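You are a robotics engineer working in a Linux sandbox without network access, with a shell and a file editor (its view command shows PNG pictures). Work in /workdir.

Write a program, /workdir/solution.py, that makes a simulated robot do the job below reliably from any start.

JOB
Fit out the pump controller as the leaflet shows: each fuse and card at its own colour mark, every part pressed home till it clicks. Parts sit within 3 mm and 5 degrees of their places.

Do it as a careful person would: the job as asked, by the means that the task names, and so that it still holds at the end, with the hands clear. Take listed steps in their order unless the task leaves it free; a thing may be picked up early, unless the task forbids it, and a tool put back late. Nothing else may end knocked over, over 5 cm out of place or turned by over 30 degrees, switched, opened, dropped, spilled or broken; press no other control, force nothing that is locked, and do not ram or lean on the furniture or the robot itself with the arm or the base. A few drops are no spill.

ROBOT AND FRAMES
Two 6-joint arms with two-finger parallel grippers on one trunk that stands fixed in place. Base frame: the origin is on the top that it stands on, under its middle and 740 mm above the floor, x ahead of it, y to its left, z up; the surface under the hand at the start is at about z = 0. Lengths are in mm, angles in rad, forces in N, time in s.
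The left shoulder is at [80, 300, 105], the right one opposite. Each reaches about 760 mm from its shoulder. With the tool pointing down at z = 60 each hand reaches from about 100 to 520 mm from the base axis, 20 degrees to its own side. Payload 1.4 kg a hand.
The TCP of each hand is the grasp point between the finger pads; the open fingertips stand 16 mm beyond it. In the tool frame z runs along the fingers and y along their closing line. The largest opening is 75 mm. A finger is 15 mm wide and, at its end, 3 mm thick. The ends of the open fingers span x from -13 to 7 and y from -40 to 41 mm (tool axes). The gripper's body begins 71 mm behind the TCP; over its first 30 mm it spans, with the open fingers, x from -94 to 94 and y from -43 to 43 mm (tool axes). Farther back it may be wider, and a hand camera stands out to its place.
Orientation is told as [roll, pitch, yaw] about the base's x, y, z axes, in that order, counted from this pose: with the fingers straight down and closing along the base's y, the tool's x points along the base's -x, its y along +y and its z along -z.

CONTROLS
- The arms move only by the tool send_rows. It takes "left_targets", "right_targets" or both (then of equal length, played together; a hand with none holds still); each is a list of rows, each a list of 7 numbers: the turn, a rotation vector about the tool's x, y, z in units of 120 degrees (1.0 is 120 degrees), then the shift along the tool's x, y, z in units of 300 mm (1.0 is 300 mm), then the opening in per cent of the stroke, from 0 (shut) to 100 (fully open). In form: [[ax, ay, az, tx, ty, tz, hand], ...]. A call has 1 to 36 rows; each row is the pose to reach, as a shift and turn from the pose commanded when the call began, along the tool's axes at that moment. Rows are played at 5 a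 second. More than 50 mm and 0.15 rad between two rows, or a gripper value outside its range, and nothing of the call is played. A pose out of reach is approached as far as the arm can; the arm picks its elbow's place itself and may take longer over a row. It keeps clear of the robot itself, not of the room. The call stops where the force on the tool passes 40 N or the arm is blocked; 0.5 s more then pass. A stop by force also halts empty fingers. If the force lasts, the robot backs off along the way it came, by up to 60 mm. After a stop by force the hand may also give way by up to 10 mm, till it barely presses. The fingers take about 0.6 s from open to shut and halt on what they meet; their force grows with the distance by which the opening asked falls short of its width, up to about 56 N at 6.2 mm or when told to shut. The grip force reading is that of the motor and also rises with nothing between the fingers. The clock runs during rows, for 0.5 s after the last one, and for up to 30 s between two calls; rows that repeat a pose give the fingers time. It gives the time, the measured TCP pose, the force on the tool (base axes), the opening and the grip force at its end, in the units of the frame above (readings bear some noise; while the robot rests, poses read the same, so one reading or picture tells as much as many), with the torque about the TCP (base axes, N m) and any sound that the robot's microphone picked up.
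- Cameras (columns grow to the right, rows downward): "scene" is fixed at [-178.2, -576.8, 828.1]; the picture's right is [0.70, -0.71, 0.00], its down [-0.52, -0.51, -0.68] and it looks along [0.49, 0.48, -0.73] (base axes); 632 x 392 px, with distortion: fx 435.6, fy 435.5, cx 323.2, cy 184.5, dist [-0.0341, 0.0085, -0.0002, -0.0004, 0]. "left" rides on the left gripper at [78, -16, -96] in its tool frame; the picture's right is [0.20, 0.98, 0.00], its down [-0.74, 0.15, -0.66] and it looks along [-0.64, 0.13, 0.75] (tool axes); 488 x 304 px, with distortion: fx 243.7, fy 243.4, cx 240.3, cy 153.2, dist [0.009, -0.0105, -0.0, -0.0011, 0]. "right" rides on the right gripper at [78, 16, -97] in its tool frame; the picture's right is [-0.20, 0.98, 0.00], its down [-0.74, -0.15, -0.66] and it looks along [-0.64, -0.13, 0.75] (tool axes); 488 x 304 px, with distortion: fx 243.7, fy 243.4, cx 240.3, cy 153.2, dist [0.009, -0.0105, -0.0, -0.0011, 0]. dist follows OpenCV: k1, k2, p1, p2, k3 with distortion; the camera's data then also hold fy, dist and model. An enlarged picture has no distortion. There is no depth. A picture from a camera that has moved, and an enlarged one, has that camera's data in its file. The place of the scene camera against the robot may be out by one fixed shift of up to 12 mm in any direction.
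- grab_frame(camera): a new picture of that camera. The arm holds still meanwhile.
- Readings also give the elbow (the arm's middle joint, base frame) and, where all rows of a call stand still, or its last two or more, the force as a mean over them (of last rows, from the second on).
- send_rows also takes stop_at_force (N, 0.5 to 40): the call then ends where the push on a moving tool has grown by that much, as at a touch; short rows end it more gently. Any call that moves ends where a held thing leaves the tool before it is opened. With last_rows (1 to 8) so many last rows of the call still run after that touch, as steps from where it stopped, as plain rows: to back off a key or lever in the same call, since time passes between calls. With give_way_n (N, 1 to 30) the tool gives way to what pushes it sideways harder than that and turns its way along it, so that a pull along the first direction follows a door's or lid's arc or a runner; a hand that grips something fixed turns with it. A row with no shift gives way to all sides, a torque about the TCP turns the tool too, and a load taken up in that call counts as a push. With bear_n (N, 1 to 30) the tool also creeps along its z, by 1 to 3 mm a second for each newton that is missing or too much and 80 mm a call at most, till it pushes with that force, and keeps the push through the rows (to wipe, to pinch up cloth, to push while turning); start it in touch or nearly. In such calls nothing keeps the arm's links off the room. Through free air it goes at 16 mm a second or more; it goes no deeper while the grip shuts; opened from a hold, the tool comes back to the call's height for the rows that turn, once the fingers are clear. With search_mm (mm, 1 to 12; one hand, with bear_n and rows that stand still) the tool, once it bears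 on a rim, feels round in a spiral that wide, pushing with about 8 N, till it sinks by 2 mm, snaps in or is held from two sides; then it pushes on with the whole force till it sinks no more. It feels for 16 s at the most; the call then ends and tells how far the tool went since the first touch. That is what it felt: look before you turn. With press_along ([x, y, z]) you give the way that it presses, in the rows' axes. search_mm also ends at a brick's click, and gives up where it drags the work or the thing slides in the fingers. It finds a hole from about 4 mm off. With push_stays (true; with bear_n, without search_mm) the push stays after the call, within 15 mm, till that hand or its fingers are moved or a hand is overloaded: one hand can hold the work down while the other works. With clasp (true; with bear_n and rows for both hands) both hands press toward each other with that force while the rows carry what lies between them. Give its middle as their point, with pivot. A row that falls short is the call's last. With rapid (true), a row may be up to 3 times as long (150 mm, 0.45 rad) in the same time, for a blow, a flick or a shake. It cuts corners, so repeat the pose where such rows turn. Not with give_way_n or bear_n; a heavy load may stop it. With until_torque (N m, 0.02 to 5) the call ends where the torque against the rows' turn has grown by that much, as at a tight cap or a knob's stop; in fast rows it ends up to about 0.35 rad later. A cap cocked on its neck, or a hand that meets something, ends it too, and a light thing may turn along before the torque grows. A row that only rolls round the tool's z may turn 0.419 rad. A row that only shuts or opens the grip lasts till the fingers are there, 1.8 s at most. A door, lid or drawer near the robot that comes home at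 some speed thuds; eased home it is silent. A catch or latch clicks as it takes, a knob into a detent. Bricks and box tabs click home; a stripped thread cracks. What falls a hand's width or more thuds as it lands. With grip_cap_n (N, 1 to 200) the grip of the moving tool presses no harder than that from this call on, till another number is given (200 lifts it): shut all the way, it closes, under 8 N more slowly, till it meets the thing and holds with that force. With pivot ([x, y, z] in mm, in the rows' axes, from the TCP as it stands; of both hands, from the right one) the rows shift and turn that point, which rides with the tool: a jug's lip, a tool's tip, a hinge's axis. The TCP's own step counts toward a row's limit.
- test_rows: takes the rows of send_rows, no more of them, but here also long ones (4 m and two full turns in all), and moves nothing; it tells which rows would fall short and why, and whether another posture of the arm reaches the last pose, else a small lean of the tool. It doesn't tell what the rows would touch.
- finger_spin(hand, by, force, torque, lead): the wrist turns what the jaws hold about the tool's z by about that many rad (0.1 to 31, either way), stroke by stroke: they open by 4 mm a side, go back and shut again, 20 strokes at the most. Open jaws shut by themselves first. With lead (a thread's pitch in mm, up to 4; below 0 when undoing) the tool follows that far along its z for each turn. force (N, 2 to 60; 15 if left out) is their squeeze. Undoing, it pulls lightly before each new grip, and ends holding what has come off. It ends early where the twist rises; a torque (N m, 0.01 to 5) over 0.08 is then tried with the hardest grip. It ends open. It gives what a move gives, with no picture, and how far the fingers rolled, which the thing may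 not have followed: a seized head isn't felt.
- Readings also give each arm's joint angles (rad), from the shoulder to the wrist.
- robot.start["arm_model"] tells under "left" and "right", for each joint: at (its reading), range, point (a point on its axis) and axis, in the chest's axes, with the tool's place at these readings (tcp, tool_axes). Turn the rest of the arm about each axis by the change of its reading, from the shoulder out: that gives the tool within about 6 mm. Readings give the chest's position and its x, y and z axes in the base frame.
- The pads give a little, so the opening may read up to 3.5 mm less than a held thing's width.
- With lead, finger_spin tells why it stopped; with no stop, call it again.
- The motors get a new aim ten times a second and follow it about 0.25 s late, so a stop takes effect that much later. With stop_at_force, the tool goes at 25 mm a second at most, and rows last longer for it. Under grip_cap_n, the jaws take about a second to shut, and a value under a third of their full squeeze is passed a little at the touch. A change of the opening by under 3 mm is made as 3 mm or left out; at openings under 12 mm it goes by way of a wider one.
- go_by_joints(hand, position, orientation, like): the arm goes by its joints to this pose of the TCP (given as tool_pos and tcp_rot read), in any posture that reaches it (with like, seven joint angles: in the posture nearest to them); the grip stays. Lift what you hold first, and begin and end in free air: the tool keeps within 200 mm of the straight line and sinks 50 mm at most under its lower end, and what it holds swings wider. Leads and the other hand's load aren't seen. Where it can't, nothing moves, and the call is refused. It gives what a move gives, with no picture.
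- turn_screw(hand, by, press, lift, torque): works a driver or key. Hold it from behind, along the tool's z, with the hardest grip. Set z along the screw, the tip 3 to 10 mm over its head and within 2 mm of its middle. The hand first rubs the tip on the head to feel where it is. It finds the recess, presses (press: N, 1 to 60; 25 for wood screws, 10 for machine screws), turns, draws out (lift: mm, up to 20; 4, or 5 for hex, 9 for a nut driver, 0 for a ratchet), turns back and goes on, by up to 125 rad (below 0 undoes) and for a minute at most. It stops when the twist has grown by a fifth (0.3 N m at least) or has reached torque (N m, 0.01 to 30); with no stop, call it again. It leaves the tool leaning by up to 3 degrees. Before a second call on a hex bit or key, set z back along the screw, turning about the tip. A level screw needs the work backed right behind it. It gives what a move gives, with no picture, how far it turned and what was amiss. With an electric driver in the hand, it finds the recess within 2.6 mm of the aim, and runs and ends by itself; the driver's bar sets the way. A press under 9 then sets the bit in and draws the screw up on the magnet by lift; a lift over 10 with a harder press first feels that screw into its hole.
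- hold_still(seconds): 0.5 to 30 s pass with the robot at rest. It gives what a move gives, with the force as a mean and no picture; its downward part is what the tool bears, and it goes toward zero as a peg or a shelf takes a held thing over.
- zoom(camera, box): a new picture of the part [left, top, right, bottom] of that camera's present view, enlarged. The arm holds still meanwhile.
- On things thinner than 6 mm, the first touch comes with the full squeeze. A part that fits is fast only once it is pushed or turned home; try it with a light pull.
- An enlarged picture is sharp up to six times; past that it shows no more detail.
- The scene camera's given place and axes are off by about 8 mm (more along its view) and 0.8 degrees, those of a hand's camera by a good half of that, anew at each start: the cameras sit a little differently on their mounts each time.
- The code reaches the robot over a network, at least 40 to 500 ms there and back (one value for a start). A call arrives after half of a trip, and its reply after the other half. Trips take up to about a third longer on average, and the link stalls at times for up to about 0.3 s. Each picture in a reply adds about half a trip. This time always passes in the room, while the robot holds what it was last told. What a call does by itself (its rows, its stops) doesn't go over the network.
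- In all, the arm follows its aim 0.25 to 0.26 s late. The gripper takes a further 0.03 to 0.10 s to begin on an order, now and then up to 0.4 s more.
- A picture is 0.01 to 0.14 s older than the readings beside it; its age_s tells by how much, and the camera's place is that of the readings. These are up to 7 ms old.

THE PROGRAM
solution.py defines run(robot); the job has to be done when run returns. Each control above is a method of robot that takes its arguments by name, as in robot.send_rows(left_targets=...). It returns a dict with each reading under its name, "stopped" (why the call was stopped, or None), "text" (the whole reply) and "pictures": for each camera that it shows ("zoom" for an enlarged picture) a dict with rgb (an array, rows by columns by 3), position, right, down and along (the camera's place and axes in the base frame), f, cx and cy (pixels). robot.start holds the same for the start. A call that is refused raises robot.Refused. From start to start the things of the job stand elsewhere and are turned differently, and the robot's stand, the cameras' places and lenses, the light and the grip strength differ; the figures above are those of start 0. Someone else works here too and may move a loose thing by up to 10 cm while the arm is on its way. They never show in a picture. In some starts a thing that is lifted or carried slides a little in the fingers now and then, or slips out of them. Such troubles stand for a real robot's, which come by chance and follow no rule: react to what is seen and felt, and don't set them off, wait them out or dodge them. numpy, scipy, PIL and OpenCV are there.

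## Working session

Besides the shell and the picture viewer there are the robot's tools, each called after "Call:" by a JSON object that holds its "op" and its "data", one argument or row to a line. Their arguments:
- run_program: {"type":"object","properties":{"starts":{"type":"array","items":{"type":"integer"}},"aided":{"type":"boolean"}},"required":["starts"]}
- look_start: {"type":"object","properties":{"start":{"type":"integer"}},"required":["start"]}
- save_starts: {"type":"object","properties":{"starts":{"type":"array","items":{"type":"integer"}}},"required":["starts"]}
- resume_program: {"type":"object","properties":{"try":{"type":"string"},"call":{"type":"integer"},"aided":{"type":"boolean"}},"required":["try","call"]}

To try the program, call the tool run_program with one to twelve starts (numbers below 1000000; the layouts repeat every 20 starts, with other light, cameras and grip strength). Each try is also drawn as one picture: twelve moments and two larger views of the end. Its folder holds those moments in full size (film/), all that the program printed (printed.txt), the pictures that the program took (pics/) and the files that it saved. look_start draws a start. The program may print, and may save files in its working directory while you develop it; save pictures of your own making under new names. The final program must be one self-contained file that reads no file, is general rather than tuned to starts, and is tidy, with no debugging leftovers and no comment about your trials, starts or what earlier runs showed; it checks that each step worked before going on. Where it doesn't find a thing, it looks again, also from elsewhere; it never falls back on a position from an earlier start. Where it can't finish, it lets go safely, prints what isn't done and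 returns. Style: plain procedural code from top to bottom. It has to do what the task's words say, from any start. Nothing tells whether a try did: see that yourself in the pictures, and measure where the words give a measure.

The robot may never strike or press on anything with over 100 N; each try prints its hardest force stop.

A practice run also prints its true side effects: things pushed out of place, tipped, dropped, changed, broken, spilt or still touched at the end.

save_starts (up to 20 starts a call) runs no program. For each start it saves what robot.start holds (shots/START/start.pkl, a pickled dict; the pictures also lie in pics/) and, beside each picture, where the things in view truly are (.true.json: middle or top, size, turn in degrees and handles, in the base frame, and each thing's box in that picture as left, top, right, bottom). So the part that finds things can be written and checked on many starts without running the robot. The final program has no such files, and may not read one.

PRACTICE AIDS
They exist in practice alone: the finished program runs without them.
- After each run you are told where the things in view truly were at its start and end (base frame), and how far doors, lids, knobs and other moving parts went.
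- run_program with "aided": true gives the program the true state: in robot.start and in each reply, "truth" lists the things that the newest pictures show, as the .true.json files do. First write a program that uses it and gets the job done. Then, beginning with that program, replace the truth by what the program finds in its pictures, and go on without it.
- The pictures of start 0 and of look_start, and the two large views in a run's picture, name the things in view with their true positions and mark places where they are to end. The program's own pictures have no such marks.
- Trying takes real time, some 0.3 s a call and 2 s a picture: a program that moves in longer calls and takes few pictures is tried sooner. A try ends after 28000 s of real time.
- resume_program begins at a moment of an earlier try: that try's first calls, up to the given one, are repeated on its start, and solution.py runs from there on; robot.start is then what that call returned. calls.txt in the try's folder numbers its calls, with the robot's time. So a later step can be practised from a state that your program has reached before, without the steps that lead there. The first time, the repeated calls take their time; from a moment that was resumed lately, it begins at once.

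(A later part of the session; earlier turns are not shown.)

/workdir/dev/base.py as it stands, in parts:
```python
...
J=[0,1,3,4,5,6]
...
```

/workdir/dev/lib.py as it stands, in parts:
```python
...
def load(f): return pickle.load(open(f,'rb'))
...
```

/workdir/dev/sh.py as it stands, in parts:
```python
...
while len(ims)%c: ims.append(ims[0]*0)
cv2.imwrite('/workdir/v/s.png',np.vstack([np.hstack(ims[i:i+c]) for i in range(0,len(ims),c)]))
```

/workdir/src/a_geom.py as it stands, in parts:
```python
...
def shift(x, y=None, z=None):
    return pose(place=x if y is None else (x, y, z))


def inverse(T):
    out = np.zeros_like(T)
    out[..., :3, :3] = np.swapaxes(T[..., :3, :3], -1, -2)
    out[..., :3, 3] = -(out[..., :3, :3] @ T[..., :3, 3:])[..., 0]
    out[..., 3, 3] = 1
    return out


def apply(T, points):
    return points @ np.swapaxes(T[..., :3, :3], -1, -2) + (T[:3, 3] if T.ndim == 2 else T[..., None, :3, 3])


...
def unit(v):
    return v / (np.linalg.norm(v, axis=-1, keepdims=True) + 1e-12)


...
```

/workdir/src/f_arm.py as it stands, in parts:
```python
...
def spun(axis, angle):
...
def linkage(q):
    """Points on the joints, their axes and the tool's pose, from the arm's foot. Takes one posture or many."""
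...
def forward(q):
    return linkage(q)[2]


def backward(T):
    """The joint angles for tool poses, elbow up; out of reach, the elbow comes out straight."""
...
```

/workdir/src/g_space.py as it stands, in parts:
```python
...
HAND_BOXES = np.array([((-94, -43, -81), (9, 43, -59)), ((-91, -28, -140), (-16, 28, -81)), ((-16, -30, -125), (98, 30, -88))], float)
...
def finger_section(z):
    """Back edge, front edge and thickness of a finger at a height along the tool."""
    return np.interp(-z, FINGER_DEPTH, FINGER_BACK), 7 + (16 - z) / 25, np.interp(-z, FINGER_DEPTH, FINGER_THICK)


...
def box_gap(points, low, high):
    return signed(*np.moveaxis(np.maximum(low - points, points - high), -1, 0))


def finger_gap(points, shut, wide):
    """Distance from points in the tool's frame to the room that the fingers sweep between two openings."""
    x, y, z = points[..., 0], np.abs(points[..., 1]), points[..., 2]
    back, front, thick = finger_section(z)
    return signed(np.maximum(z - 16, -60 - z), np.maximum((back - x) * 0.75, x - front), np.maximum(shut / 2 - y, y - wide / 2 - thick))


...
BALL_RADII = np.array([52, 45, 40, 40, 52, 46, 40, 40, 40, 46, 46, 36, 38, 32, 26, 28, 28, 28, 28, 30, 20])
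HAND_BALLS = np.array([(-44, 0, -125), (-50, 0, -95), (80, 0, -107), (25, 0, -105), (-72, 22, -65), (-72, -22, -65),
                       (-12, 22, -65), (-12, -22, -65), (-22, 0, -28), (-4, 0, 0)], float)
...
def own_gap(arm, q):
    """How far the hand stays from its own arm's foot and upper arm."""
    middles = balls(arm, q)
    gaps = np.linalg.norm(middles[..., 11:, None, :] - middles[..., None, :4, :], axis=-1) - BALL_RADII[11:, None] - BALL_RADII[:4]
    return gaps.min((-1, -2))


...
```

Call:
{"op": "run_program", "data": {
  "starts": [50,57,56],
  "aided": true
}}

```text
start 50: the program ran to its end; ended at 148 s after 502 calls; force stops 0; side effects: none; picture: runs/026_start50/film.png
truly, at the start (base frame, mm): converter module middle [470.0, 377.0, 18.0], turned 155.0 degrees; processor module middle [530.0, 303.0, 17.0], turned 7.0 degrees; red blade fuse middle [228.0, -332.0, 11.0], turned 57.0 degrees; yellow blade fuse middle [353.0, -195.0, 11.0], turned -134.0 degrees; blue blade fuse middle [371.0, -440.0, 3.0], turned -140.0 degrees; green blade fuse middle [304.0, -316.0, 11.0], turned -74.0 degrees; terminal plug middle [286.0, -208.0, 15.0], turned 158.0 degrees; terminal plug middle [183.0, -362.0, 7.0], turned -67.0 degrees; cube relay middle [466.0, -77.0, 21.0], turned 102.0 degrees; cube relay middle [395.0, -248.0, 29.0], turned -90.0 degrees; cube relay middle [507.0, -272.0, 21.0], turned 175.0 degrees; cube relay middle [459.0, -273.0, 21.0], turned -112.0 degrees; red output card middle [312.0, 231.0, 18.0], turned -69.0 degrees; white sensor card middle [191.0, 202.0, 9.0], turned 30.0 degrees; yellow input card middle [437.0, 250.0, 12.0], turned -104.0 degrees; controller kit board middle [375.0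, 0.0, 11.0], turned -90.0 degrees
truly, at the end (base frame, mm): converter module middle [470.0, 377.0, 18.0], turned 155.0 degrees; wireless module middle [228.0, 367.0, 16.0], turned 91.0 degrees; processor module middle [530.0, 303.0, 17.0], turned 7.0 degrees; finned cooler middle [144.0, 361.0, 11.0], turned 111.0 degrees; red blade fuse middle [228.0, -332.0, 11.0], turned 57.0 degrees; yellow blade fuse middle [353.0, -195.0, 11.0], turned -134.0 degrees; blue blade fuse middle [371.0, -440.0, 3.0], turned -140.0 degrees; green blade fuse middle [304.0, -316.0, 11.0], turned -74.0 degrees; terminal plug middle [286.0, -208.0, 15.0], turned 158.0 degrees; terminal plug middle [279.0, -437.0, 7.0], turned 2.0 degrees; terminal plug middle [200.0, -427.0, 7.0], turned 77.0 degrees; terminal plug middle [183.0, -362.0, 7.0], turned -67.0 degrees; cube relay middle [466.0, -77.0, 21.0], turned 102.0 degrees; cube relay middle [395.0, -248.0, 29.0], turned -90.0 degrees; cube relay middle [507.0, -272.0, 21.0], turned 175.0 degrees; cube relay middle [459.0, -273.0, 21.0], turned -112.0 degrees

start 57: the program ran to its end; ended at 143 s after 502 calls; force stops 0; side effects: none; picture: runs/026_start57/film.png
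truly, at the start (base frame, mm): converter module middle [390.0, 359.0, 10.0], turned 38.0 degrees; processor module middle [535.0, 214.0, 17.0], turned 32.0 degrees; finned cooler middle [318.0, 327.0, 19.0], turned -148.0 degrees; red blade fuse middle [293.0, -327.0, 11.0], turned -152.0 degrees; yellow blade fuse middle [325.0, -242.0, 20.0], turned -90.0 degrees; blue blade fuse middle [294.0, -474.0, 3.0], turned -171.0 degrees; terminal plug middle [179.0, -235.0, 7.0], turned 23.0 degrees; terminal plug middle [158.0, -274.0, 7.0], turned 117.0 degrees; terminal plug middle [164.0, -332.0, 7.0], turned 121.0 degrees; terminal plug middle [375.0, -454.0, 7.0], turned -59.0 degrees; cube relay middle [478.0, -253.0, 21.0], turned -139.0 degrees; cube relay middle [395.0, -298.0, 29.0], turned -90.0 degrees; cube relay middle [510.0, -299.0, 21.0], turned -177.0 degrees; cube relay middle [447.0, -329.0, 21.0], turned -145.0 degrees; red output card middle [281.0, 155.0, 19.0], turned 11.0 degrees; white sensor card middle [125.0, 41.0, 4.0], turned 106.0 degrees
truly, at the end (base frame, mm): converter module middle [390.0, 359.0, 10.0], turned 38.0 degrees; wireless module middle [161.0, 262.0, 8.0], turned -171.0 degrees; processor module middle [535.0, 214.0, 17.0], turned 32.0 degrees; finned cooler middle [318.0, 327.0, 19.0], turned -148.0 degrees; red blade fuse middle [293.0, -327.0, 11.0], turned -152.0 degrees; yellow blade fuse middle [325.0, -242.0, 20.0], turned -90.0 degrees; blue blade fuse middle [294.0, -474.0, 3.0], turned -171.0 degrees; green blade fuse middle [325.0, -298.0, 20.0], turned -90.0 degrees; terminal plug middle [179.0, -235.0, 7.0], turned 23.0 degrees; terminal plug middle [158.0, -274.0, 7.0], turned 117.0 degrees; terminal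 plug middle [164.0, -332.0, 7.0], turned 121.0 degrees; terminal plug middle [375.0, -454.0, 7.0], turned -59.0 degrees; cube relay middle [478.0, -253.0, 21.0], turned -139.0 degrees; cube relay middle [395.0, -298.0, 29.0], turned -90.0 degrees; cube relay middle [510.0, -299.0, 21.0], turned -177.0 degrees; cube relay middle [447.0, -329.0, 21.0], turned -145.0 degrees

start 56: the program ran to its end; ended at 215 s after 502 calls; force stops 0; side effects: none; picture: runs/026_start56/film.png
truly, at the start (base frame, mm): converter module middle [493.0, 308.0, 18.0], turned 59.0 degrees; wireless module middle [279.0, 333.0, 11.0], turned -98.0 degrees; processor module middle [480.0, 193.0, 17.0], turned -39.0 degrees; finned cooler middle [206.0, 345.0, 9.0], turned -120.0 degrees; terminal plug middle [160.0, -191.0, 7.0], turned -120.0 degrees; terminal plug middle [232.0, -347.0, 15.0], turned -87.0 degrees; terminal plug middle [260.0, -445.0, 8.0], turned -33.0 degrees; terminal plug middle [184.0, -436.0, 7.0], turned 173.0 degrees; cube relay middle [503.0, -157.0, 21.0], turned -149.0 degrees; cube relay middle [404.0, -325.0, 29.0], turned 48.0 degrees; cube relay middle [476.0, -310.0, 21.0], turned -102.0 degrees; cube relay middle [395.0, -408.0, 29.0], turned -90.0 degrees; red output card middle [295.0, 148.0, 12.0], turned 86.0 degrees; white sensor card middle [181.0, 189.0, 8.0], turned -3.0 degrees; yellow input card middle [393.0, 204.0, 21.0], turned 131.0 degrees; controller kit board middle [375.0, -50.0, 11.0], turned -90.0 degrees
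truly, at the end (base frame, mm): converter module middle [493.0, 308.0, 18.0], turned 59.0 degrees; wireless module middle [279.0, 333.0, 11.0], turned -98.0 degrees; processor module middle [480.0, 193.0, 17.0], turned -39.0 degrees; finned cooler middle [206.0, 345.0, 9.0], turned -120.0 degrees; red blade fuse middle [235.0, -385.0, 11.0], turned 73.0 degrees; yellow blade fuse middle [344.0, -235.0, 11.0], turned 116.0 degrees; blue blade fuse middle [308.0, -495.0, 3.0], turned 177.0 degrees; terminal plug middle [160.0, -191.0, 7.0], turned -120.0 degrees; terminal plug middle [232.0, -347.0, 15.0], turned -87.0 degrees; terminal plug middle [260.0, -445.0, 8.0], turned -33.0 degrees; terminal plug middle [184.0, -436.0, 7.0], turned 173.0 degrees; cube relay middle [503.0, -157.0, 21.0], turned -149.0 degrees; cube relay middle [404.0, -325.0, 29.0], turned 48.0 degrees; cube relay middle [476.0, -310.0, 21.0], turned -102.0 degrees; cube relay middle [395.0, -408.0, 29.0], turned -90.0 degrees; red output card middle [295.0, 148.0, 12.0], turned 86.0 degrees
```

```bash
cd /workdir/dev; cat lib.py; cat > own.py <<'EOF'
exec(open('lib.py').read())
import pickle,glob,re,collections
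D=[];why=collections.Counter()
for f in sorted(glob.glob('/workdir/runs/026_*/tests.pk')):
    for n,q,t in pickle.load(open(f,'rb')):
        m=re.search(r"\(row (\d+): ([^;]*); short by ([\d.]+) mm and ([\d.]+) rad",t)
        why[m.group(2) if m else t[:50]]+=1
        if not m or "robot's body" not in m.group(2): continue
        k=int(m.group(1))-4
        if k<1 or float(m.group(4))>0.01: continue
        T=forward(q); w=unit(T[k-1,:3,3]-T[k,:3,3])
        s=float(m.group(3))
        if s>16: continue
        D.append((f[-11:-9],n,backward(shift(w*s)@T[k]),w,s))
print(why,len(D))
pickle.dump(D,open('own.pk','wb'))
arm=dict(state=np.zeros(30),base=np.eye(4))
Q=np.array([d[2] for d in D]); g=own_gap(arm,Q)
print(np.percentile(g,[0,5,25,50,75,95,100]))
for key in sorted({d[:2] for d in D}):
    m=np.array([d[:2]==key for d in D]); print(key,m.sum(),np.percentile(g[m],[5,50,95]))
EOF
python own.py
```

```text
import sys,glob,os
os.environ["OPENBLAS_NUM_THREADS"]="1"
sys.path.insert(0,'/workdir/dev')
from base import sheet
for f in sorted(glob.glob('/workdir/src/*.py')): exec(compile(open(f).read(),f,'exec'))
if 'run' not in dir(): run=None
exec(open('/workdir/dev/hooks.py').read())
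def load(f): return pickle.load(open(f,'rb'))
def calls(run):
    f=open(f'/workdir/runs/{run}/log.pk','rb'); out=[]
    try:
        while True: out.append(pickle.load(f))
    except (EOFError,pickle.UnpicklingError): return out
def fat(s,extra=[]):
    v=dict(s); v['image']=cv2.GaussianBlur(s['rgb'].astype(np.float32)/255,(0,0),0.7)*np.float32(s['gain'])
    v['robot']=[(dict(m,colour=m['colour']*0+HIDDEN,corners=m['lo'][:,None]+CORNERS*(m['hi']-m['lo'])[:,None]),T) for m,T in s['robot']]
    v['riders']=s.get('riders',[]); v['things']=[(KIT,np.eye(4))]+v['robot']+extra; background(v,v['things']); return v
def draw(view,things,S=1,others=[]):
    im=cv2.resize(view['rgb'],None,fx=S,fy=S,interpolation=cv2.INTER_CUBIC); sc=placed(list(things)+list(others),view['camera'])
    for i in range(len(things)):
        for u,v in outline(view,sc,i,2)['pixels']: cv2.circle(im,(int((u+.5)*S),int((v+.5)*S)),0,(255,255,0) if i%2==0 else (255,0,255))
    return im
def myname(n):
    for k in MODELS:
        if all(w in n for w in k.split()): return k
def crop(view,model,T,size=240,overlay=True,pad=1.15):
    loc=inverse(view['camera'])@T; c=apply(loc,model['middle']); u=project(view,c); r=np.linalg.norm(model['size'])/2*view['f']/np.linalg.norm(c)*pad
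    k=size/(2*r); M=np.array([[k,0,size/2-k*u[0]],[0,k,size/2-k*u[1]]])
    im=cv2.warpAffine(view['rgb'],M,(size,size),flags=cv2.INTER_CUBIC)
    im=np.uint8(255*np.clip(im/255*1.15,0,1)**0.8)
    if overlay:
        for p in outline(view,[(model,loc)],0,max(2,5/k))['pixels']:
            a=M@np.r_[p,1]; cv2.circle(im,(int(a[0]+.5),int(a[1]+.5)),0,(255,255,0))
    return im
def sweep_of(run,k=0,known=None):
    S,Ts,arms,stand=load(f'/workdir/runs/{run}/sweep{k}.pk')
    Ts=Ts if known is None else known
    for a in arms.values(): a['part']=None; a.setdefault('misses',0); a.setdefault('stand',stand)
    job=dict(arms=arms,stand=stand,chance=np.random.default_rng(1),parts=[dict(name=name, model=MODELS[name], T=T, place=None, home=False, tries=0, doubts=0, failures=[], leads=[], refuted=[]) for name,T in zip(ORDER,Ts)])
    return job,[fat(dict(s,rgb=cv2.imdecode(s['rgb'],1)),other_parts(job)) for s in S]
def sub(f,a,b,n=1):
    s=open('/workdir/src/'+f).read(); assert s.count(a)>=1,(f,a); open('/workdir/src/'+f,'w').write(s.replace(a,b,n))
def quiet(keep=lambda a:False):
    old=globals()['note']
    globals()['note']=lambda *a: old(*a) if keep(a) else None
def job_of(run):
    lay=load(f'/workdir/runs/{run}/lay2.pk'); S,Ts,arms,stand=load(f'/workdir/runs/{run}/sweep0.pk')
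    for a in arms.values(): a['part']=None; a.setdefault('misses',0); a.setdefault('stand',stand)
    job=dict(arms=arms,stand=stand,chance=np.random.default_rng(1),parts=[dict(name=name, model=MODELS[name], T=T, place=None, home=False, tries=0, doubts=0, failures=[], leads=[], refuted=[]) for name,T in zip(ORDER,lay)])
    for p in job['parts']:
        if p['T'] is not None: settle(p,p['T'],apply(p['T'],p['model']['middle'])+200*EZ)
    return job
def topview(job,c,span=60,size=240):
    cam=pose(DOWN@turn(np.pi/2*EZ)@np.eye(3),(c[0],c[1],5000)); v=dict(f=5000*size/2/span,c=np.full(2,size/2),rgb=np.zeros((size,size,3)),up=cam[2,:3])
    things=[(KIT,np.eye(4))]+[(LINK_MASKS[0],base_pose(a,a['state'])) for a in job['arms'].values()]+other_parts(job)
    hit=cast(v,placed(things,cam),pixel_grid(v,1)); return np.uint8(255*np.clip(shaded(v,hit)*(0.8+(5000-np.minimum(hit['depth'],5000))[:,None]/60),0,1)).reshape(size,size,3)[...,::-1].copy()
Counter({"the arm would meet the robot's body": 1231, 'every row is in reach': 242, 'joint 6 at its end (1 is at the shoulder)': 26, 'joint 4 at its end (1 is at the shoulder)': 1}) 1173
[-33.45 -20.38  -3.21   2.21   7.52  27.43  59.36]
('50', 'left') 284 [-17.82   2.13  28.54]
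('50', 'right') 103 [-24.67   1.64  28.85]
('56', 'left') 299 [-15.23   2.82  29.11]
('56', 'right') 100 [-18.05   3.63  22.26]
('57', 'left') 291 [-22.37   1.11  26.9 ]
('57', 'right') 96 [-19.58   2.12  22.59]
```

```bash
cd /workdir/dev && cat > own2.py <<'EOF'
exec(open('lib.py').read())
from scipy.optimize import least_squares
D=load('own.pk'); Q=np.array([d[2] for d in D]); W=np.array([d[3] for d in D])
pts,axes,T=linkage(Q)
sh,el=pts[:,1],pts[:,2]
def seg(P,a,b):
    d=b-a; t=np.clip(((P-a[:,None])*d[:,None]).sum(-1)/(d*d).sum(-1)[:,None],0,1)
    return np.linalg.norm(P-a[:,None]-t[...,None]*d[:,None],axis=-1)
def gaps(p):
    z0,z1,x0,r2,r3=p[:5]; H=p[5:].reshape(-1,4)
    P=apply(T,H[:,:3])
    a=np.tile([x0,0,z0],(len(Q),1)); b=np.tile([x0,0,z1],(len(Q),1))
    return np.stack([seg(P,a,b)-H[:,3],seg(P,sh,el)-H[:,3]-r2,np.linalg.norm(P-sh[:,None],axis=-1)-H[:,3]-r3],-1)
def res(p,s=0.5):
    g=gaps(p).reshape(len(Q),-1); m=g.min(1)
    return m-s*np.log(np.exp(-(g-m[:,None])/s).sum(1))
H=np.c_[np.r_[HAND_BALLS,[[-44,0,-166],[0,0,16],[-80,0,-70],[0,0,-70]]],np.r_[BALL_RADII[11:],36,10,30,40]+48]
p=np.r_[0,100,0,-5,-5,H.ravel()]
rng=np.random.default_rng(0)
for it in range(8):
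    p0=p.copy()
    for s in (4,1,.3):
        p=least_squares(lambda p:np.r_[res(p,s),(p-p0)*.003],p,loss='soft_l1',f_scale=1.5,max_nfev=25).x
    g=gaps(p); r=res(p,.1); k=g.reshape(len(Q),-1).argmin(1)
    cnt=np.bincount(k,minlength=g[0].size).reshape(-1,3)
    print(it,np.percentile(r,[0,1,5,25,50,75,95,99,100]))
    H=p[5:].reshape(-1,4)
    if it<7:
        # reseed unused spheres at the worst residuals
        for i in np.flatnonzero(cnt.sum(1)<4):
            j=rng.choice(np.argsort(-r)[:30]); 
            a=np.array([0,0,np.clip(T[j,2,3]+40,0,105)]); loc=apply(inverse(T[j]),a)
            base=H[np.argmin(np.linalg.norm(H[:,:3]-loc,axis=1)-H[:,3])]
            c=base[:3]+unit(loc-base[:3])*35+rng.normal(0,8,3); H[i]=np.r_[c,70]
            p[5:]=H.ravel(); H[i,3]+=gaps(p)[j,i].min(); p[5:]=H.ravel()
print(p[:5]); 
for h,c in zip(H,cnt): print(h,c)
pickle.dump(p,open('ownp.pk','wb'))
EOF
time python own2.py
```

```text
0 [-53.06 -31.98 -14.39  -3.32  -0.09   3.96  15.52  31.34  80.24]
1 [-35.35 -28.96 -14.27  -2.52  -0.11   2.96  12.06  22.06  50.67]
2 [-35.48 -27.8  -13.28  -2.54  -0.04   2.77  11.49  21.12  52.66]
3 [-45.84 -27.69 -12.66  -2.48  -0.07   2.86  10.69  20.31  51.23]
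4 [-47.59 -27.68 -10.88  -2.46  -0.04   2.98  11.39  20.5   46.85]
5 [-46.75 -27.71 -10.58  -2.54  -0.01   2.98  11.53  20.72  45.18]
6 [-45.69 -27.75 -11.6   -2.4   -0.05   2.92  10.92  20.89  50.68]
7 [-45.63 -27.85 -12.11  -2.41  -0.08   2.89  10.96  20.66  51.17]
[-188.52 -188.55 -187.25 -254.68 -243.28]
[130.28  47.45 -98.6  268.31] [11 32 10]
[-31.01  -0.38 -73.84 336.69] [  0   0 104]
[  83.15  -17.81 -108.57  310.78] [  9 146 187]
[  2.77  33.58 -43.59 297.91] [ 0  0 33]
[-80.89  -0.49 -68.89 337.54] [24  0 70]
[-113.32  -82.99   51.79  228.92] [23  0  0]
[ -9.22  29.58 -78.95 309.51] [  0   0 125]
[  26.15  -99.19 -118.26  269.57] [ 0 27 16]
[  1.19 -27.69 -59.8  306.85] [ 0  0 88]
[ -8.94   7.77  28.7  315.88] [97  0 11]
[ -24.29   -6.78 -176.66  327.04] [ 0  0 22]
[ -8.43 -33.94  25.66 303.95] [34  0 13]
[  50.33  109.56 -109.5   265.92] [ 0 31  8]
[  95.41   73.64 -116.29  269.66] [ 0 35 17]
real	1m40.677s
user	1m40.331s
sys	0m0.183s
```

```bash
cd /workdir/dev && cat > own3.py <<'EOF'
exec(open('lib.py').read())
D=load('own.pk'); Q=np.array([d[2] for d in D]); W=np.array([d[3] for d in D])
pts,axes,T=linkage(Q)
# dense hand surface
P=[]
for z in np.arange(16,-60,-4.):
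    b,f,t=finger_section(z)
    P+=[(x,s*(15+y),z) for x in np.linspace(b,f,8) for y in (0,t) for s in (-1,1)]
nf=len(P)
for lo,hi in HAND_BOXES: P+=list(itertools.product(*map(np.linspace,lo,hi,(9,7,4))))
P=np.array(P); X=apply(T,P)
im=np.full((900,1500,3),255,np.uint8)
def dot(o,a,b,c,s=3): cv2.circle(im,(int(o[0]+a*s),int(o[1]-b*s)),2,c,-1)
zz=np.clip(X[...,2],0,150); d=np.sqrt(X[...,0]**2+X[...,1]**2+(X[...,2]-zz)**2); k=d.argmin(1); N=X[np.arange(len(Q)),k]
for n,kk,q in zip(N,k,Q):
    c=(0,0,255) if kk<64 else (0,160,0) if kk<nf else (255,0,0) if kk<nf+252 else (255,0,255) if kk<nf+504 else (0,0,0)
    dot((20,880),np.hypot(*n[:2]),n[2],c)
    if n[2]<45: dot((620,450),n[0],n[1],c)
    else: m=spun(2,-q[0])@n; dot((1100,450),m[0],m[1],c)
for v in range(0,300,20):
    cv2.putText(im,str(v),(0,880-3*v),0,.4,(0,0,0)); 
    if v<180:
        cv2.putText(im,str(v),(20+3*v,895),0,.4,(0,0,0))
        for o in (620,1100): cv2.putText(im,'|%d'%v,(o+3*v,450),0,.4,(0,0,0)); cv2.putText(im,'-%d'%v,(o,450-3*v),0,.4,(0,0,0))
cv2.imwrite('/workdir/v/s.png',im)
EOF
python own3.py
```

```text
(no output)
```

View /workdir/v/s.png

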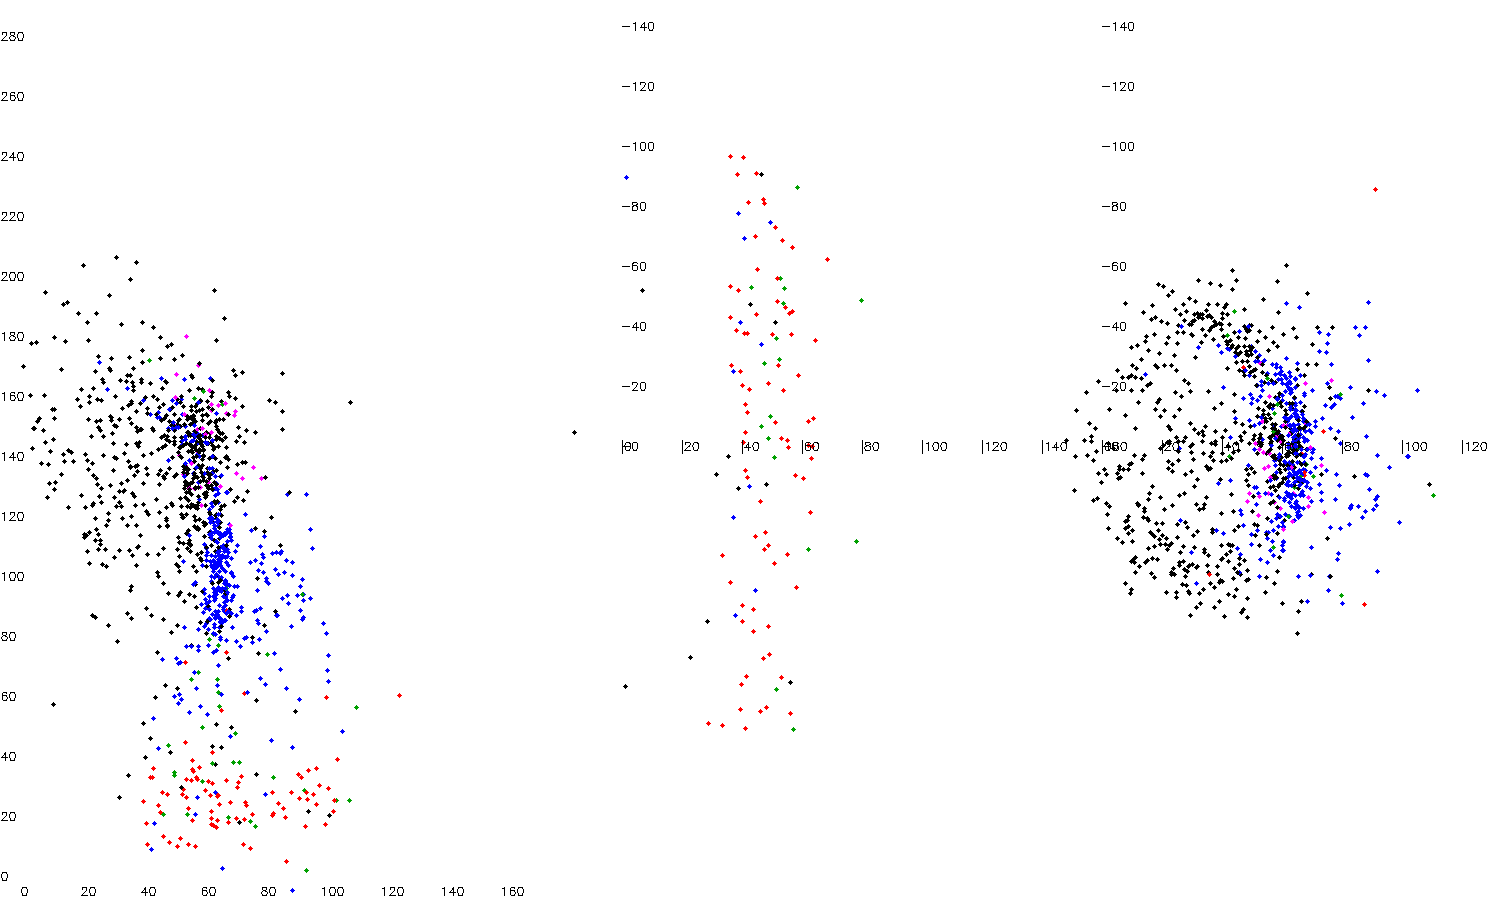

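```bash
cd /workdir/dev && cat > own4.py <<'EOF'
exec(open('lib.py').read())
from scipy.optimize import least_squares
D=load('own.pk'); Q=np.array([d[2] for d in D])
pts,axes,T=linkage(Q)
F=[np.tile(np.eye(4),(len(Q),1,1)) for _ in range(3)]
F[1][:,:3,:3]=spun(2,Q[:,0]); F[2][:,:3,:3]=spun(2,Q[:,0])@spun(1,Q[:,1]); F[2][:,:3,3]=pts[:,1]
M=[inverse(f)@T for f in F]
# body: frame, lo, hi, round
B=[(0,(-35,-100,-20,35,100,10,0)),(0,(-20,-20,0,20,20,50,15)),(1,(10,-15,95,30,15,115,25)),(1,(-20,-20,60,25,20,100,10)),(2,(0,-15,-10,264,15,10,20))]
H=np.array([(-4,15,10,10),(-4,-15,10,10),(-12,18,-15,16),(-12,-18,-15,16),(-35,22,-45,22),(-35,-22,-45,22),(-75,25,-70,22),(-75,-25,-70,22),(-10,25,-70,22),(-10,-25,-70,22),
 (-50,0,-105,42),(-44,0,-150,40),(80,-16,-105,22),(80,16,-105,22),(30,0,-110,16),(-44,0,-185,35)],float)
side=np.array([1 if d[1]=='left' else -1 for d in D])
nb=len(B)*7
def boxg(P,b):
    e=np.maximum(b[:3]-P,P-b[3:6]); return np.sqrt((np.maximum(e,0)**2).sum(-1))+np.minimum(e.max(-1),0)-b[6]
def col(Bp,h):
    c=np.tile(h[:3],(len(Q),1)); c[:,1]*=side
    P=[np.einsum('nij,nj->ni',m[:,:3,:3],c)+m[:,:3,3] for m in M]
    return np.stack([boxg(P[f],b) for (f,_),b in zip(B,Bp)],-1)-h[3]
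def gaps(p):
    Bp=p[:nb].reshape(-1,7); return np.stack([col(Bp,h) for h in p[nb:].reshape(-1,4)],1)
def soft(g,s):
    g=g.reshape(len(Q),-1); m=g.min(1); w=np.exp(-(g-m[:,None])/s); return m-s*np.log(w.sum(1)),w/w.sum(1,keepdims=True)
def step(p,p0,s,scale,lam):
    g=gaps(p); r,w=soft(g,s); w=w.reshape(g.shape); J=np.zeros((len(Q),len(p))); Bp=p[:nb].reshape(-1,7); Hh=p[nb:].reshape(-1,4)
    for k in range(7):
        b=Bp.copy(); b[:,k]+=.01; dg=(gaps(np.r_[b.ravel(),p[nb:]])-g)/.01; J[:,k:nb:7]=(dg*w).sum(1)
    for k in range(4):
        h=Hh.copy(); h[:,k]+=.01; dg=(gaps(np.r_[p[:nb],h.ravel()])-g)/.01; J[:,nb+k::4]=(dg*w).sum(2)
    W=1/(1+(r/scale)**2)**.75; reg=0.01
    d=np.linalg.solve(J.T@(J*W[:,None])+(lam+reg)*np.eye(len(p)),-J.T@(W*r)-reg*(p-p0))
    return p+np.clip(d,-4,4)
p=np.r_[np.array([b for _,b in B],float).ravel(),H.ravel()]; p0=p.copy()
rng=np.random.default_rng(0)
for it in range(12):
    for s,sc in ((2,6),(1,3),(.4,2)):
        for _ in range(12): p=step(p,p0,s,sc,.5)
    g=gaps(p); r,w=soft(g,.05); cnt=w.reshape(g.shape).sum(0)
    print(it,np.percentile(r,[0,1,5,25,50,75,95,99,100]))
    if it<11:
        # add a sphere where it explains most of the positive residuals
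        Bp=p[:nb].reshape(-1,7); best=None
        for _ in range(500):
            c=rng.uniform((-110,-70,-220),(120,70,20)); gg=col(Bp,np.r_[c,0]).min(1); rad=np.percentile(gg,rng.choice([.5,1.5,3]))
            if rad<3 or rad>50: continue
            loss=np.log1p((np.minimum(r,gg-rad)/3)**2).sum()
            if best is None or loss<best[0]: best=loss,np.r_[c,rad]
        p=np.r_[p,best[1]]; p0=np.r_[p0,best[1]]
for b,c in zip(p[:nb].reshape(-1,7),cnt.sum(0)): print(b,c)
for h,c in zip(p[nb:].reshape(-1,4),cnt): print(h,c.round())
pickle.dump((p,r),open('ownp.pk','wb'))
EOF
time python own4.py
```

```text
0 [-18.74  -9.51  -5.57  -1.64  -0.     1.66   5.06   8.63  56.22]
1 [-18.33  -8.93  -5.52  -1.55   0.01   1.64   5.12   8.21  56.07]
2 [-13.41  -8.92  -5.12  -1.52  -0.02   1.58   4.72   7.71  56.05]
3 [-16.15  -9.    -5.12  -1.49  -0.03   1.5    4.5    7.66  55.89]
4 [-15.97  -9.03  -5.21  -1.45  -0.03   1.5    4.5    7.48  55.53]
5 [-12.86  -8.94  -4.82  -1.35  -0.01   1.45   4.34   7.35  55.53]
6 [-12.77  -9.03  -4.85  -1.33  -0.     1.42   4.35   7.24  55.39]
7 [-12.43  -8.78  -4.96  -1.31   0.     1.37   4.12   7.05  55.49]
8 [-12.62  -9.38  -5.35  -1.32  -0.03   1.36   3.84   7.13  54.29]
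9 [-13.6  -10.17  -5.72  -1.34   0.02   1.27   3.88   6.68  52.64]
10 [-13.67 -10.18  -5.7   -1.34   0.04   1.24   3.72   6.61  52.35]
11 [-13.6  -10.06  -5.65  -1.31   0.06   1.21   3.75   6.66  52.3 ]
[-21.32 -79.66  48.55  12.37  77.98  39.99  23.28] 307.3861384801192
[-20.    -9.35   0.    21.32  13.45  50.64  10.79] 3.3996263620736045
[ 29.69   1.04 104.12  22.88  -3.39 105.3   38.26] 562.18224092486
[ -9.43 -25.66  76.03  20.01  30.52 115.23  13.26] 25.064957339541817
[  9.91 -15.54 -24.72 264.    17.8    3.38   8.24] 274.9670368934054
[ 2.32 17.28 -9.07 15.63] [27.  0.  6.  0.  0.]
[-1.62 10.46 10.15 19.78] [31.  1.  3.  0.  0.]
[  1.15  34.97 -53.91  15.47] [ 6.  0. 46.  1.  1.]
[  0.93 -21.21 -29.52  19.02] [36.  0.  7.  0.  0.]
[-30.99  15.87 -20.82  20.12] [19.  0.  1.  0.  0.]
[-53.75 -25.93 -42.58  21.31] [13.  0.  7.  0.  0.]
[-81.01  27.35 -65.    24.9 ] [15.  0. 14.  0.  0.]
[-85.9  -34.56 -68.77  21.67] [12.  0. 11.  0.  0.]
[ -5.04  33.38 -75.11  21.09] [  4.   0. 112.   0.   1.]
[-11.88  -9.08 -78.15  38.66] [ 4.  0. 14.  1.  0.]
[-58.59  -9.61 -88.21  41.63] [5. 0. 6. 0. 0.]
[ -45.16    0.52 -146.56   39.39] [0. 0. 7. 0. 0.]
[  86.23  -19.78 -110.66   23.82] [ 31.   0.  79.   8. 233.]
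[  81.04   44.69 -106.71  -17.6 ] [ 0.  0.  7.  7. 10.]
[  25.03   -9.61 -122.86   21.55] [0. 0. 7. 1. 3.]
[ -42.79   -4.81 -182.8    40.52] [0. 0. 2. 0. 0.]
[-55.86  26.1  -50.03  21.86] [ 7.  0. 13.  0.  0.]
[-41.    14.55 -69.2   36.99] [ 4.  0. 33.  0.  0.]
[-25.13 -15.27 -18.7   22.44] [19.  0.  4.  0.  0.]
[  1.46 -33.09 -60.37  18.83] [ 5.  0. 72.  2.  2.]
[  0.61 -11.58   7.52  19.04] [38.  2.  5.  0.  0.]
[-67.25  35.88 -90.54  12.47] [3. 0. 8. 0. 0.]
[  75.4   -53.97 -121.18   -3.76] [ 1.  0.  6.  5. 25.]
[-17.36  36.47 -91.24  17.33] [ 1.  0. 40.  0.  0.]
[  7.85  34.91 -26.86   5.89] [15.  0. 11.  0.  0.]
[-36.81  -6.78 -68.96  45.15] [ 5.  0. 36.  0.  0.]
[-15.41  18.33 -49.41  28.19] [7. 0. 4. 0. 0.]
real	1m30.047s
user	1m28.969s
sys	0m0.714s
```

```bash
cd /workdir/dev && cat > own5.py <<'EOF'
exec(open('lib.py').read())
from scipy.optimize import least_squares
D=load('own.pk'); Q=np.array([d[2] for d in D])
pts,axes,T=linkage(Q); n=len(Q)
side=np.array([1 if d[1]=='left' else -1 for d in D])
R1=spun(2,Q[:,0]); R2=R1@spun(1,Q[:,1]); Ti=inverse(T)
names='fx fz fy fr  sx sz sr  u0 uz0 u1 uz1 ur uy  cx cy cz cr  w  x0 x1 y0 z0 z1 mx0 mx1 my mz  rx rz rr'.split()
def gaps(p):
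    v=dict(zip(names,p)); globals().update({'_'+k:x for k,x in v.items()})
    foot=np.tile(np.c_[np.full(9,_fx),np.linspace(-_fy,_fy,9),np.full(9,_fz)],(n,1,1))
    sho=(R1@np.array([_sx,0,_sz]))[:,None]
    up=np.linspace((_u0,0,_uz0),(200,0,_uz1),9); up=np.r_[up+(0,_uy,0),up-(0,_uy,0)]
    upp=pts[:,1,None]+np.einsum('nij,kj->nki',R2,up)
    P=np.concatenate([foot,sho,upp],1); r=np.r_[[_fr]*9,_sr,[_ur]*18]
    L=np.einsum('nij,nkj->nki',Ti[:,:3,:3],P)+Ti[:,None,:3,3]
    cam=np.c_[np.full(n,_cx),_cy*side,np.full(n,_cz)][:,None]
    g=np.stack([finger_gap(L,0,_w),box_gap(L,np.array([_x0,-_y0,_z0]),np.array([_x1,_y0,_z1])),box_gap(L,np.array([_mx0,-_my,_mz]),np.array([_mx1,_my,-81])),np.linalg.norm(L-cam,axis=-1)-_cr,np.linalg.norm(L-(_rx,0,_rz),axis=-1)-_rr],-1)-r[:,None]
    return np.stack([g[:,:9].min(1),g[:,9],g[:,10:].min(1)],1)
def res(p,s):
    g=gaps(p).reshape(n,-1); m=g.min(1); return m-s*np.log(np.exp(-(g-m[:,None])/s).sum(1))
p0=np.array([0,30,75,40, 24,105,42, 20,-10,264,-10,26,5, 86,-20,-110,24, 30, -94,9,43,-81,-59,-91,-16,28,-180, 25,-115,20.])
p=p0.copy()
for s,sc in ((2,5),(1,3),(.2,2)):
    p=least_squares(lambda p:np.r_[res(p,s),(p-p0)*.05],p,loss='soft_l1',f_scale=sc,max_nfev=30).x
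    r=res(p,.01); print(np.percentile(r,[0,1,5,25,50,75,95,99,100]))
print({k:round(float(x),1) for k,x in zip(names,p)})
k=gaps(p).reshape(n,-1).argmin(1)
for i in range(15):
    if (k==i).sum(): print('foot shoulder upper'.split()[i//5],'finger box motor cam rod'.split()[i%5],(k==i).sum(),np.percentile(r[k==i],[2,25,50,75,98]))
EOF
time python own5.py
```

```text
[-11.78  -6.36  -4.12  -1.44   0.34   2.13   5.03   7.29  70.16]
[-12.55  -6.78  -4.37  -1.66   0.05   1.85   4.81   7.35  70.09]
[-12.81  -6.9   -4.39  -1.75  -0.02   1.75   4.64   7.39  70.07]
{'fx': 14.6, 'fz': 46.5, 'fy': 79.2, 'fr': 27.1, 'sx': 20.5, 'sz': 103.5, 'sr': 46.9, 'u0': 17.0, 'uz0': -20.8, 'u1': 264.0, 'uz1': 12.1, 'ur': 32.5, 'uy': 0.0, 'cx': 76.3, 'cy': -18.6, 'cz': -113.5, 'cr': 21.4, 'w': 38.8, 'x0': -84.9, 'x1': 1.7, 'y0': 43.4, 'z0': -86.1, 'z1': -55.6, 'mx0': -52.6, 'mx1': -28.7, 'my': 32.3, 'mz': -180.0, 'rx': 35.6, 'rz': -112.7, 'rr': 5.6}
foot finger 223 [-5.47 -1.92 -0.05  2.49  6.37]
foot box 60 [-4.14 -2.22 -0.12  1.46  5.53]
foot motor 1 [0.16 0.16 0.16 0.16 0.16]
foot cam 31 [-10.7   -4.93  -2.5    2.11  16.22]
shoulder finger 147 [-3.31 -1.63 -0.17  1.03  2.73]
shoulder box 268 [-5.47 -1.62  0.05  1.97  5.22]
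shoulder motor 11 [-2.59 -0.68 -0.32  1.1   2.6 ]
shoulder cam 74 [-5.06 -0.94  0.42  1.5   5.68]
shoulder rod 8 [-4.56 -1.06 -0.26  0.78  3.61]
upper finger 13 [-4.15 -0.84  0.77  1.12  1.91]
upper box 27 [-2.92 -0.67  0.07  0.78  2.02]
upper cam 309 [-5.67 -1.75 -0.08  1.84  7.89]
upper rod 1 [0.91 0.91 0.91 0.91 0.91]
real	0m36.143s
user	0m31.736s
sys	0m4.379s
```

```bash
cd /workdir/dev && cat t2.py; cat ../src/j_grasp.py; grep -n "own_gap" ../src/*.py | cut -c1-150
```

```text
exec(open('lib.py').read())
note=lambda *a: None
for r in sys.argv[1:]:
    arms=load(f'/workdir/runs/{r}/arms.pk'); Ts=load(f'/workdir/runs/{r}/lay.pk')
    job=dict(arms=arms,stand=arms['left']['stand'],chance=np.random.default_rng(1),parts=[dict(name=name, model=MODELS[name], T=T, place=None, home=False, tries=0, doubts=0, failures=[], leads=[], refuted=[]) for name,T in zip(ORDER,Ts)])
    out=[];t=time.time()
    for i,p in enumerate(job['parts']):
        if p['T'] is None: out.append(p['name'][:6]+':?'); continue
        S=seats(p['name']); seat=S[i%len(S)]
        plan=make_plan(job,p,seat)
        if not plan: out.append(p['name'][:6]+':NOPLAN'); continue
        a=plan[0]['arm']; o=other_arm(job,a); a['q']=parking_places(a)[0]
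        goal=posture(a,p['T']@plan[0]['T']@shift(0,0,-STAND_OFF)); ok=False
        for pl in parking_places(o):
            o['q']=pl
            if arms_gap(a,np.array([goal,raised(a,goal)]),o,pl).min()>9: ok=route(a,o,goal) is not None; break
        out.append('%s:%s%s%.0f'%(p['name'][:4],''.join(s['arm']['name'][0] for s in plan),'' if ok else '!NOWAY',sum(s['cost'] for s in plan)))
        if not ok: print('   ',p['name'],goal,raised(a,goal),room_gap(a,np.array([goal,raised(a,goal)])),own_gap(a,np.array([goal,raised(a,goal)])),lowest_point(a,tool_pose(a,raised(a,goal))))
    print(r[-2:],'%.0fs'%(time.time()-t),' '.join(out))
# ---------------------------------------------------------------- ways to hold a part
# A grasp is the tool's pose in the part's frame, with the width between the pads and a measure of how firm it is.

PIN_MARGIN, LEDGE_MARGIN = (1.2, 1.2, 0), 2.0


def section(model, axis):
    """Points across a part, where it begins and ends there along an axis, whether those faces may be gripped, and their spacing."""
    step = max(0.8, model["size"].max() / 45)
    lo, hi = model["lo"][model["hard"]], model["hi"][model["hard"]]
    sturdy = (lo[:, 2] >= 0) | (model["kind"] == "plug")
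    if axis == 2:
        lo[sturdy & (np.abs(lo[:, 2]) < 2.5), 2] = 0
    counts = np.where(np.arange(3) == axis, 1, np.round(model["size"] / step)).astype(int)
    ticks = [middle + ((np.arange(n) + 0.5) / n - 0.5) * size for middle, size, n in zip(model["middle"], model["size"], counts)]
    points = np.stack(np.meshgrid(*ticks), -1).reshape(-1, 3) * (np.arange(3) != axis)
    swell = np.maximum(step - (hi - lo), 0) / 2 + np.outer(~sturdy, PIN_MARGIN)
    inside = np.delete((points[:, None] > lo - swell) & (points[:, None] < hi + swell), axis, 2).all(2)
    begin, end = np.where(inside, lo[:, axis], 1e3), np.where(inside, hi[:, axis], -1e3)
    keep = inside.any(1)
    return points[keep], begin.min(1)[keep], end.max(1)[keep], (sturdy[begin.argmin(1)] & sturdy[end.argmax(1)])[keep], step


def pad_contacts(model, cut, axes, places, margin):
    """For a tool that is turned one way, at several places: the width that it shuts to, where it touches and how firmly."""
    points, begin, end, sturdy, step = cut
    flat = (points @ axes)[:, ::2]
    dx, dz = flat[:, 0] - places[:, :1], flat[:, 1] - places[:, 2:]
    back, front, _ = finger_section(dz)
    inside = np.minimum(np.minimum((dx - back) * 0.75, front - dx), 16 - dz)
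    low = np.where(inside > -margin, begin, 1e3).min(1)
    high = np.where(inside > -margin, end, -1e3).max(1)
    touch = (inside > 0.6) & (dz > -3) & sturdy & (begin < low[:, None] + 0.45) & (end > high[:, None] - 0.45)
    share = touch / np.maximum(touch.sum(1, keepdims=True), 1)
    contact = share @ points + np.abs(axes[:, 1]) * ((low + high) / 2)[:, None]
    scatter = np.einsum("nk,ki,kj->nij", share, flat, flat, optimize=True) - (share @ flat)[:, None] * (share @ flat)[..., None]
    narrow = np.sqrt(12 * np.maximum(np.linalg.eigvalsh(scatter)[:, 0], 0) + step ** 2)
    lever = np.linalg.norm(contact - model["middle"], axis=1) / np.linalg.norm(model["size"])
    firm = (np.minimum(touch.sum(1) * step ** 2 / 70, 1) * np.minimum(narrow / 4.5, 1)) ** 0.5 * (1 - 0.4 * lever)
    return dict(width=high - low, contact=contact, firm=firm)


@functools.lru_cache(None)
def grasps(kind):
    model, found = next(model for model in MODELS.values() if model["kind"] == kind), []
    for axis in range(3):
        cut = section(model, axis)
        for sign, angle in itertools.product((-1, 1), range(0, 360, 15)):
            closing = np.eye(3)[axis] * sign
            ahead = turn(closing * angle * DEG) @ np.eye(3)[axis - 1]
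            axes = np.array([np.cross(closing, ahead), closing, ahead]).T
            x, _, z = (cut[0] @ axes).T
            sideways = np.linspace(x.min() - 1, x.max() + 1, 9) - 1
            depths = z.min() - 16 + np.arange(2.4, min(np.ptp(z) + 5, 25), 0.5)
            places = np.array(list(itertools.product(sideways, [0], depths)))
            table = pad_contacts(model, cut, axes, places, LEDGE_MARGIN)
            table["T"] = np.array([pose(axes, place) for place in places @ axes.T + table["contact"] * np.abs(closing)])
            deepest = (np.abs(np.roll(table["width"], -1) - table["width"]) > 0.9) | (np.roll(table["firm"], -1) < 0.1)
            found.append(some(table, (table["firm"] > 0.25) & (deepest | (np.arange(len(places)) % len(depths) % (1 if np.ptp(z) < 8 else 3) == 0))))
    return {key: np.concatenate([table[key] for table in found]).astype(np.float32) for key in found[0]}


def held_grasp(arm):
    """The grasp that an arm has on its part, as a table of one."""
    model, T = arm["part"]["model"], inverse(arm["in_hand"])
    axis = np.abs(T[:3, 1]).argmax()
    closing = np.eye(3)[axis] * np.sign(T[axis, 1])
    axes = turn(np.cross(T[:3, 1], closing)) @ T[:3, :3]
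    table = pad_contacts(model, section(model, axis), axes, T[None, :3, 3] @ axes, -0.6)
    return dict(table, T=T[None], width=np.array([arm["width"] + 0.8]))


RELIEF_SPAN = 130
HAND_DISTANCE = np.linalg.norm(HAND_SKIN * (1, 0, 1) - TIP, axis=1)


def relief(things, place):
    """The heights round a place on a 1 mm grid, in layers that are widened by 0, 1, 2 ... mm."""
    far, side = 20000.0, 2 * RELIEF_SPAN + 1
    camera = pose(DOWN, (place[0], place[1], far))
    x, y = np.mgrid[-RELIEF_SPAN:RELIEF_SPAN + 1, -RELIEF_SPAN:RELIEF_SPAN + 1].reshape(2, -1)
    hits = [cast(dict(f=far, c=np.zeros(2)), placed(things, camera), chunk) for chunk in np.array_split(np.c_[-x, y] * 1.0, 12)]
    layers = [np.maximum(far - np.concatenate([hit["depth"] for hit in hits]), 0).reshape(side, side).astype(np.float32)]
    for radius in range(22):
        layers.append(cv2.dilate(layers[-1], cv2.getStructuringElement((cv2.MORPH_RECT, cv2.MORPH_CROSS)[radius % 3 > 0], (3, 3))))
    return dict(layers=np.array(layers), corner=np.asarray(place[:2]) - RELIEF_SPAN)


def elbow_room(heights, tools, shut, wide):
    """For tool poses: by how many mm (up to 5) the hand may stray sideways as it comes in and shuts; -1 if it collides."""
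    room = np.full(len(tools), 5)
    extra = np.clip((HAND_DISTANCE - 15) * 0.17, 0, 17).astype(int)
    lift = 0.2 + 0.07 * np.maximum(HAND_DISTANCE - 8, 0)
    for width, back in ((wide, 0), (shut, 0), ((shut + wide) / 2, 0), (wide, 9), (wide, 22)):
        live = np.flatnonzero(room >= 0)
        points = apply(tools[live], hand_points(width[live]) - back * EZ)
        i, j = np.moveaxis(np.clip(points[..., :2] - heights["corner"] + 0.5, 0, 2 * RELIEF_SPAN).astype(int), -1, 0)
        above = points[..., 2] - lift
        free = sum((above > heights["layers"][extra + radius, i, j]).all(1).astype(int) for radius in range(6))
        room[live] = np.minimum(room[live], free - 1)
    return room
../src/g_space.py:103:def own_gap(arm, q):
../src/g_space.py:127:    gaps = np.minimum(np.minimum(room_gap(arm, path), own_gap(arm, path)) - 6, arms_gap(arm, path, other, other["q"]) - 8)
../src/i_look.py:276:        cost[(joint_room(q) < 0.03) | (lowest_point(arm, T) < TRAVEL_HEIGHT - 3) | (np.minimum(room_gap(arm, q), own_gap(arm, q))
../src/l_plan.py:24:    free, own = room_gap(arm, q[ok]) - 8, own_gap(arm, q[ok]) - 8
```

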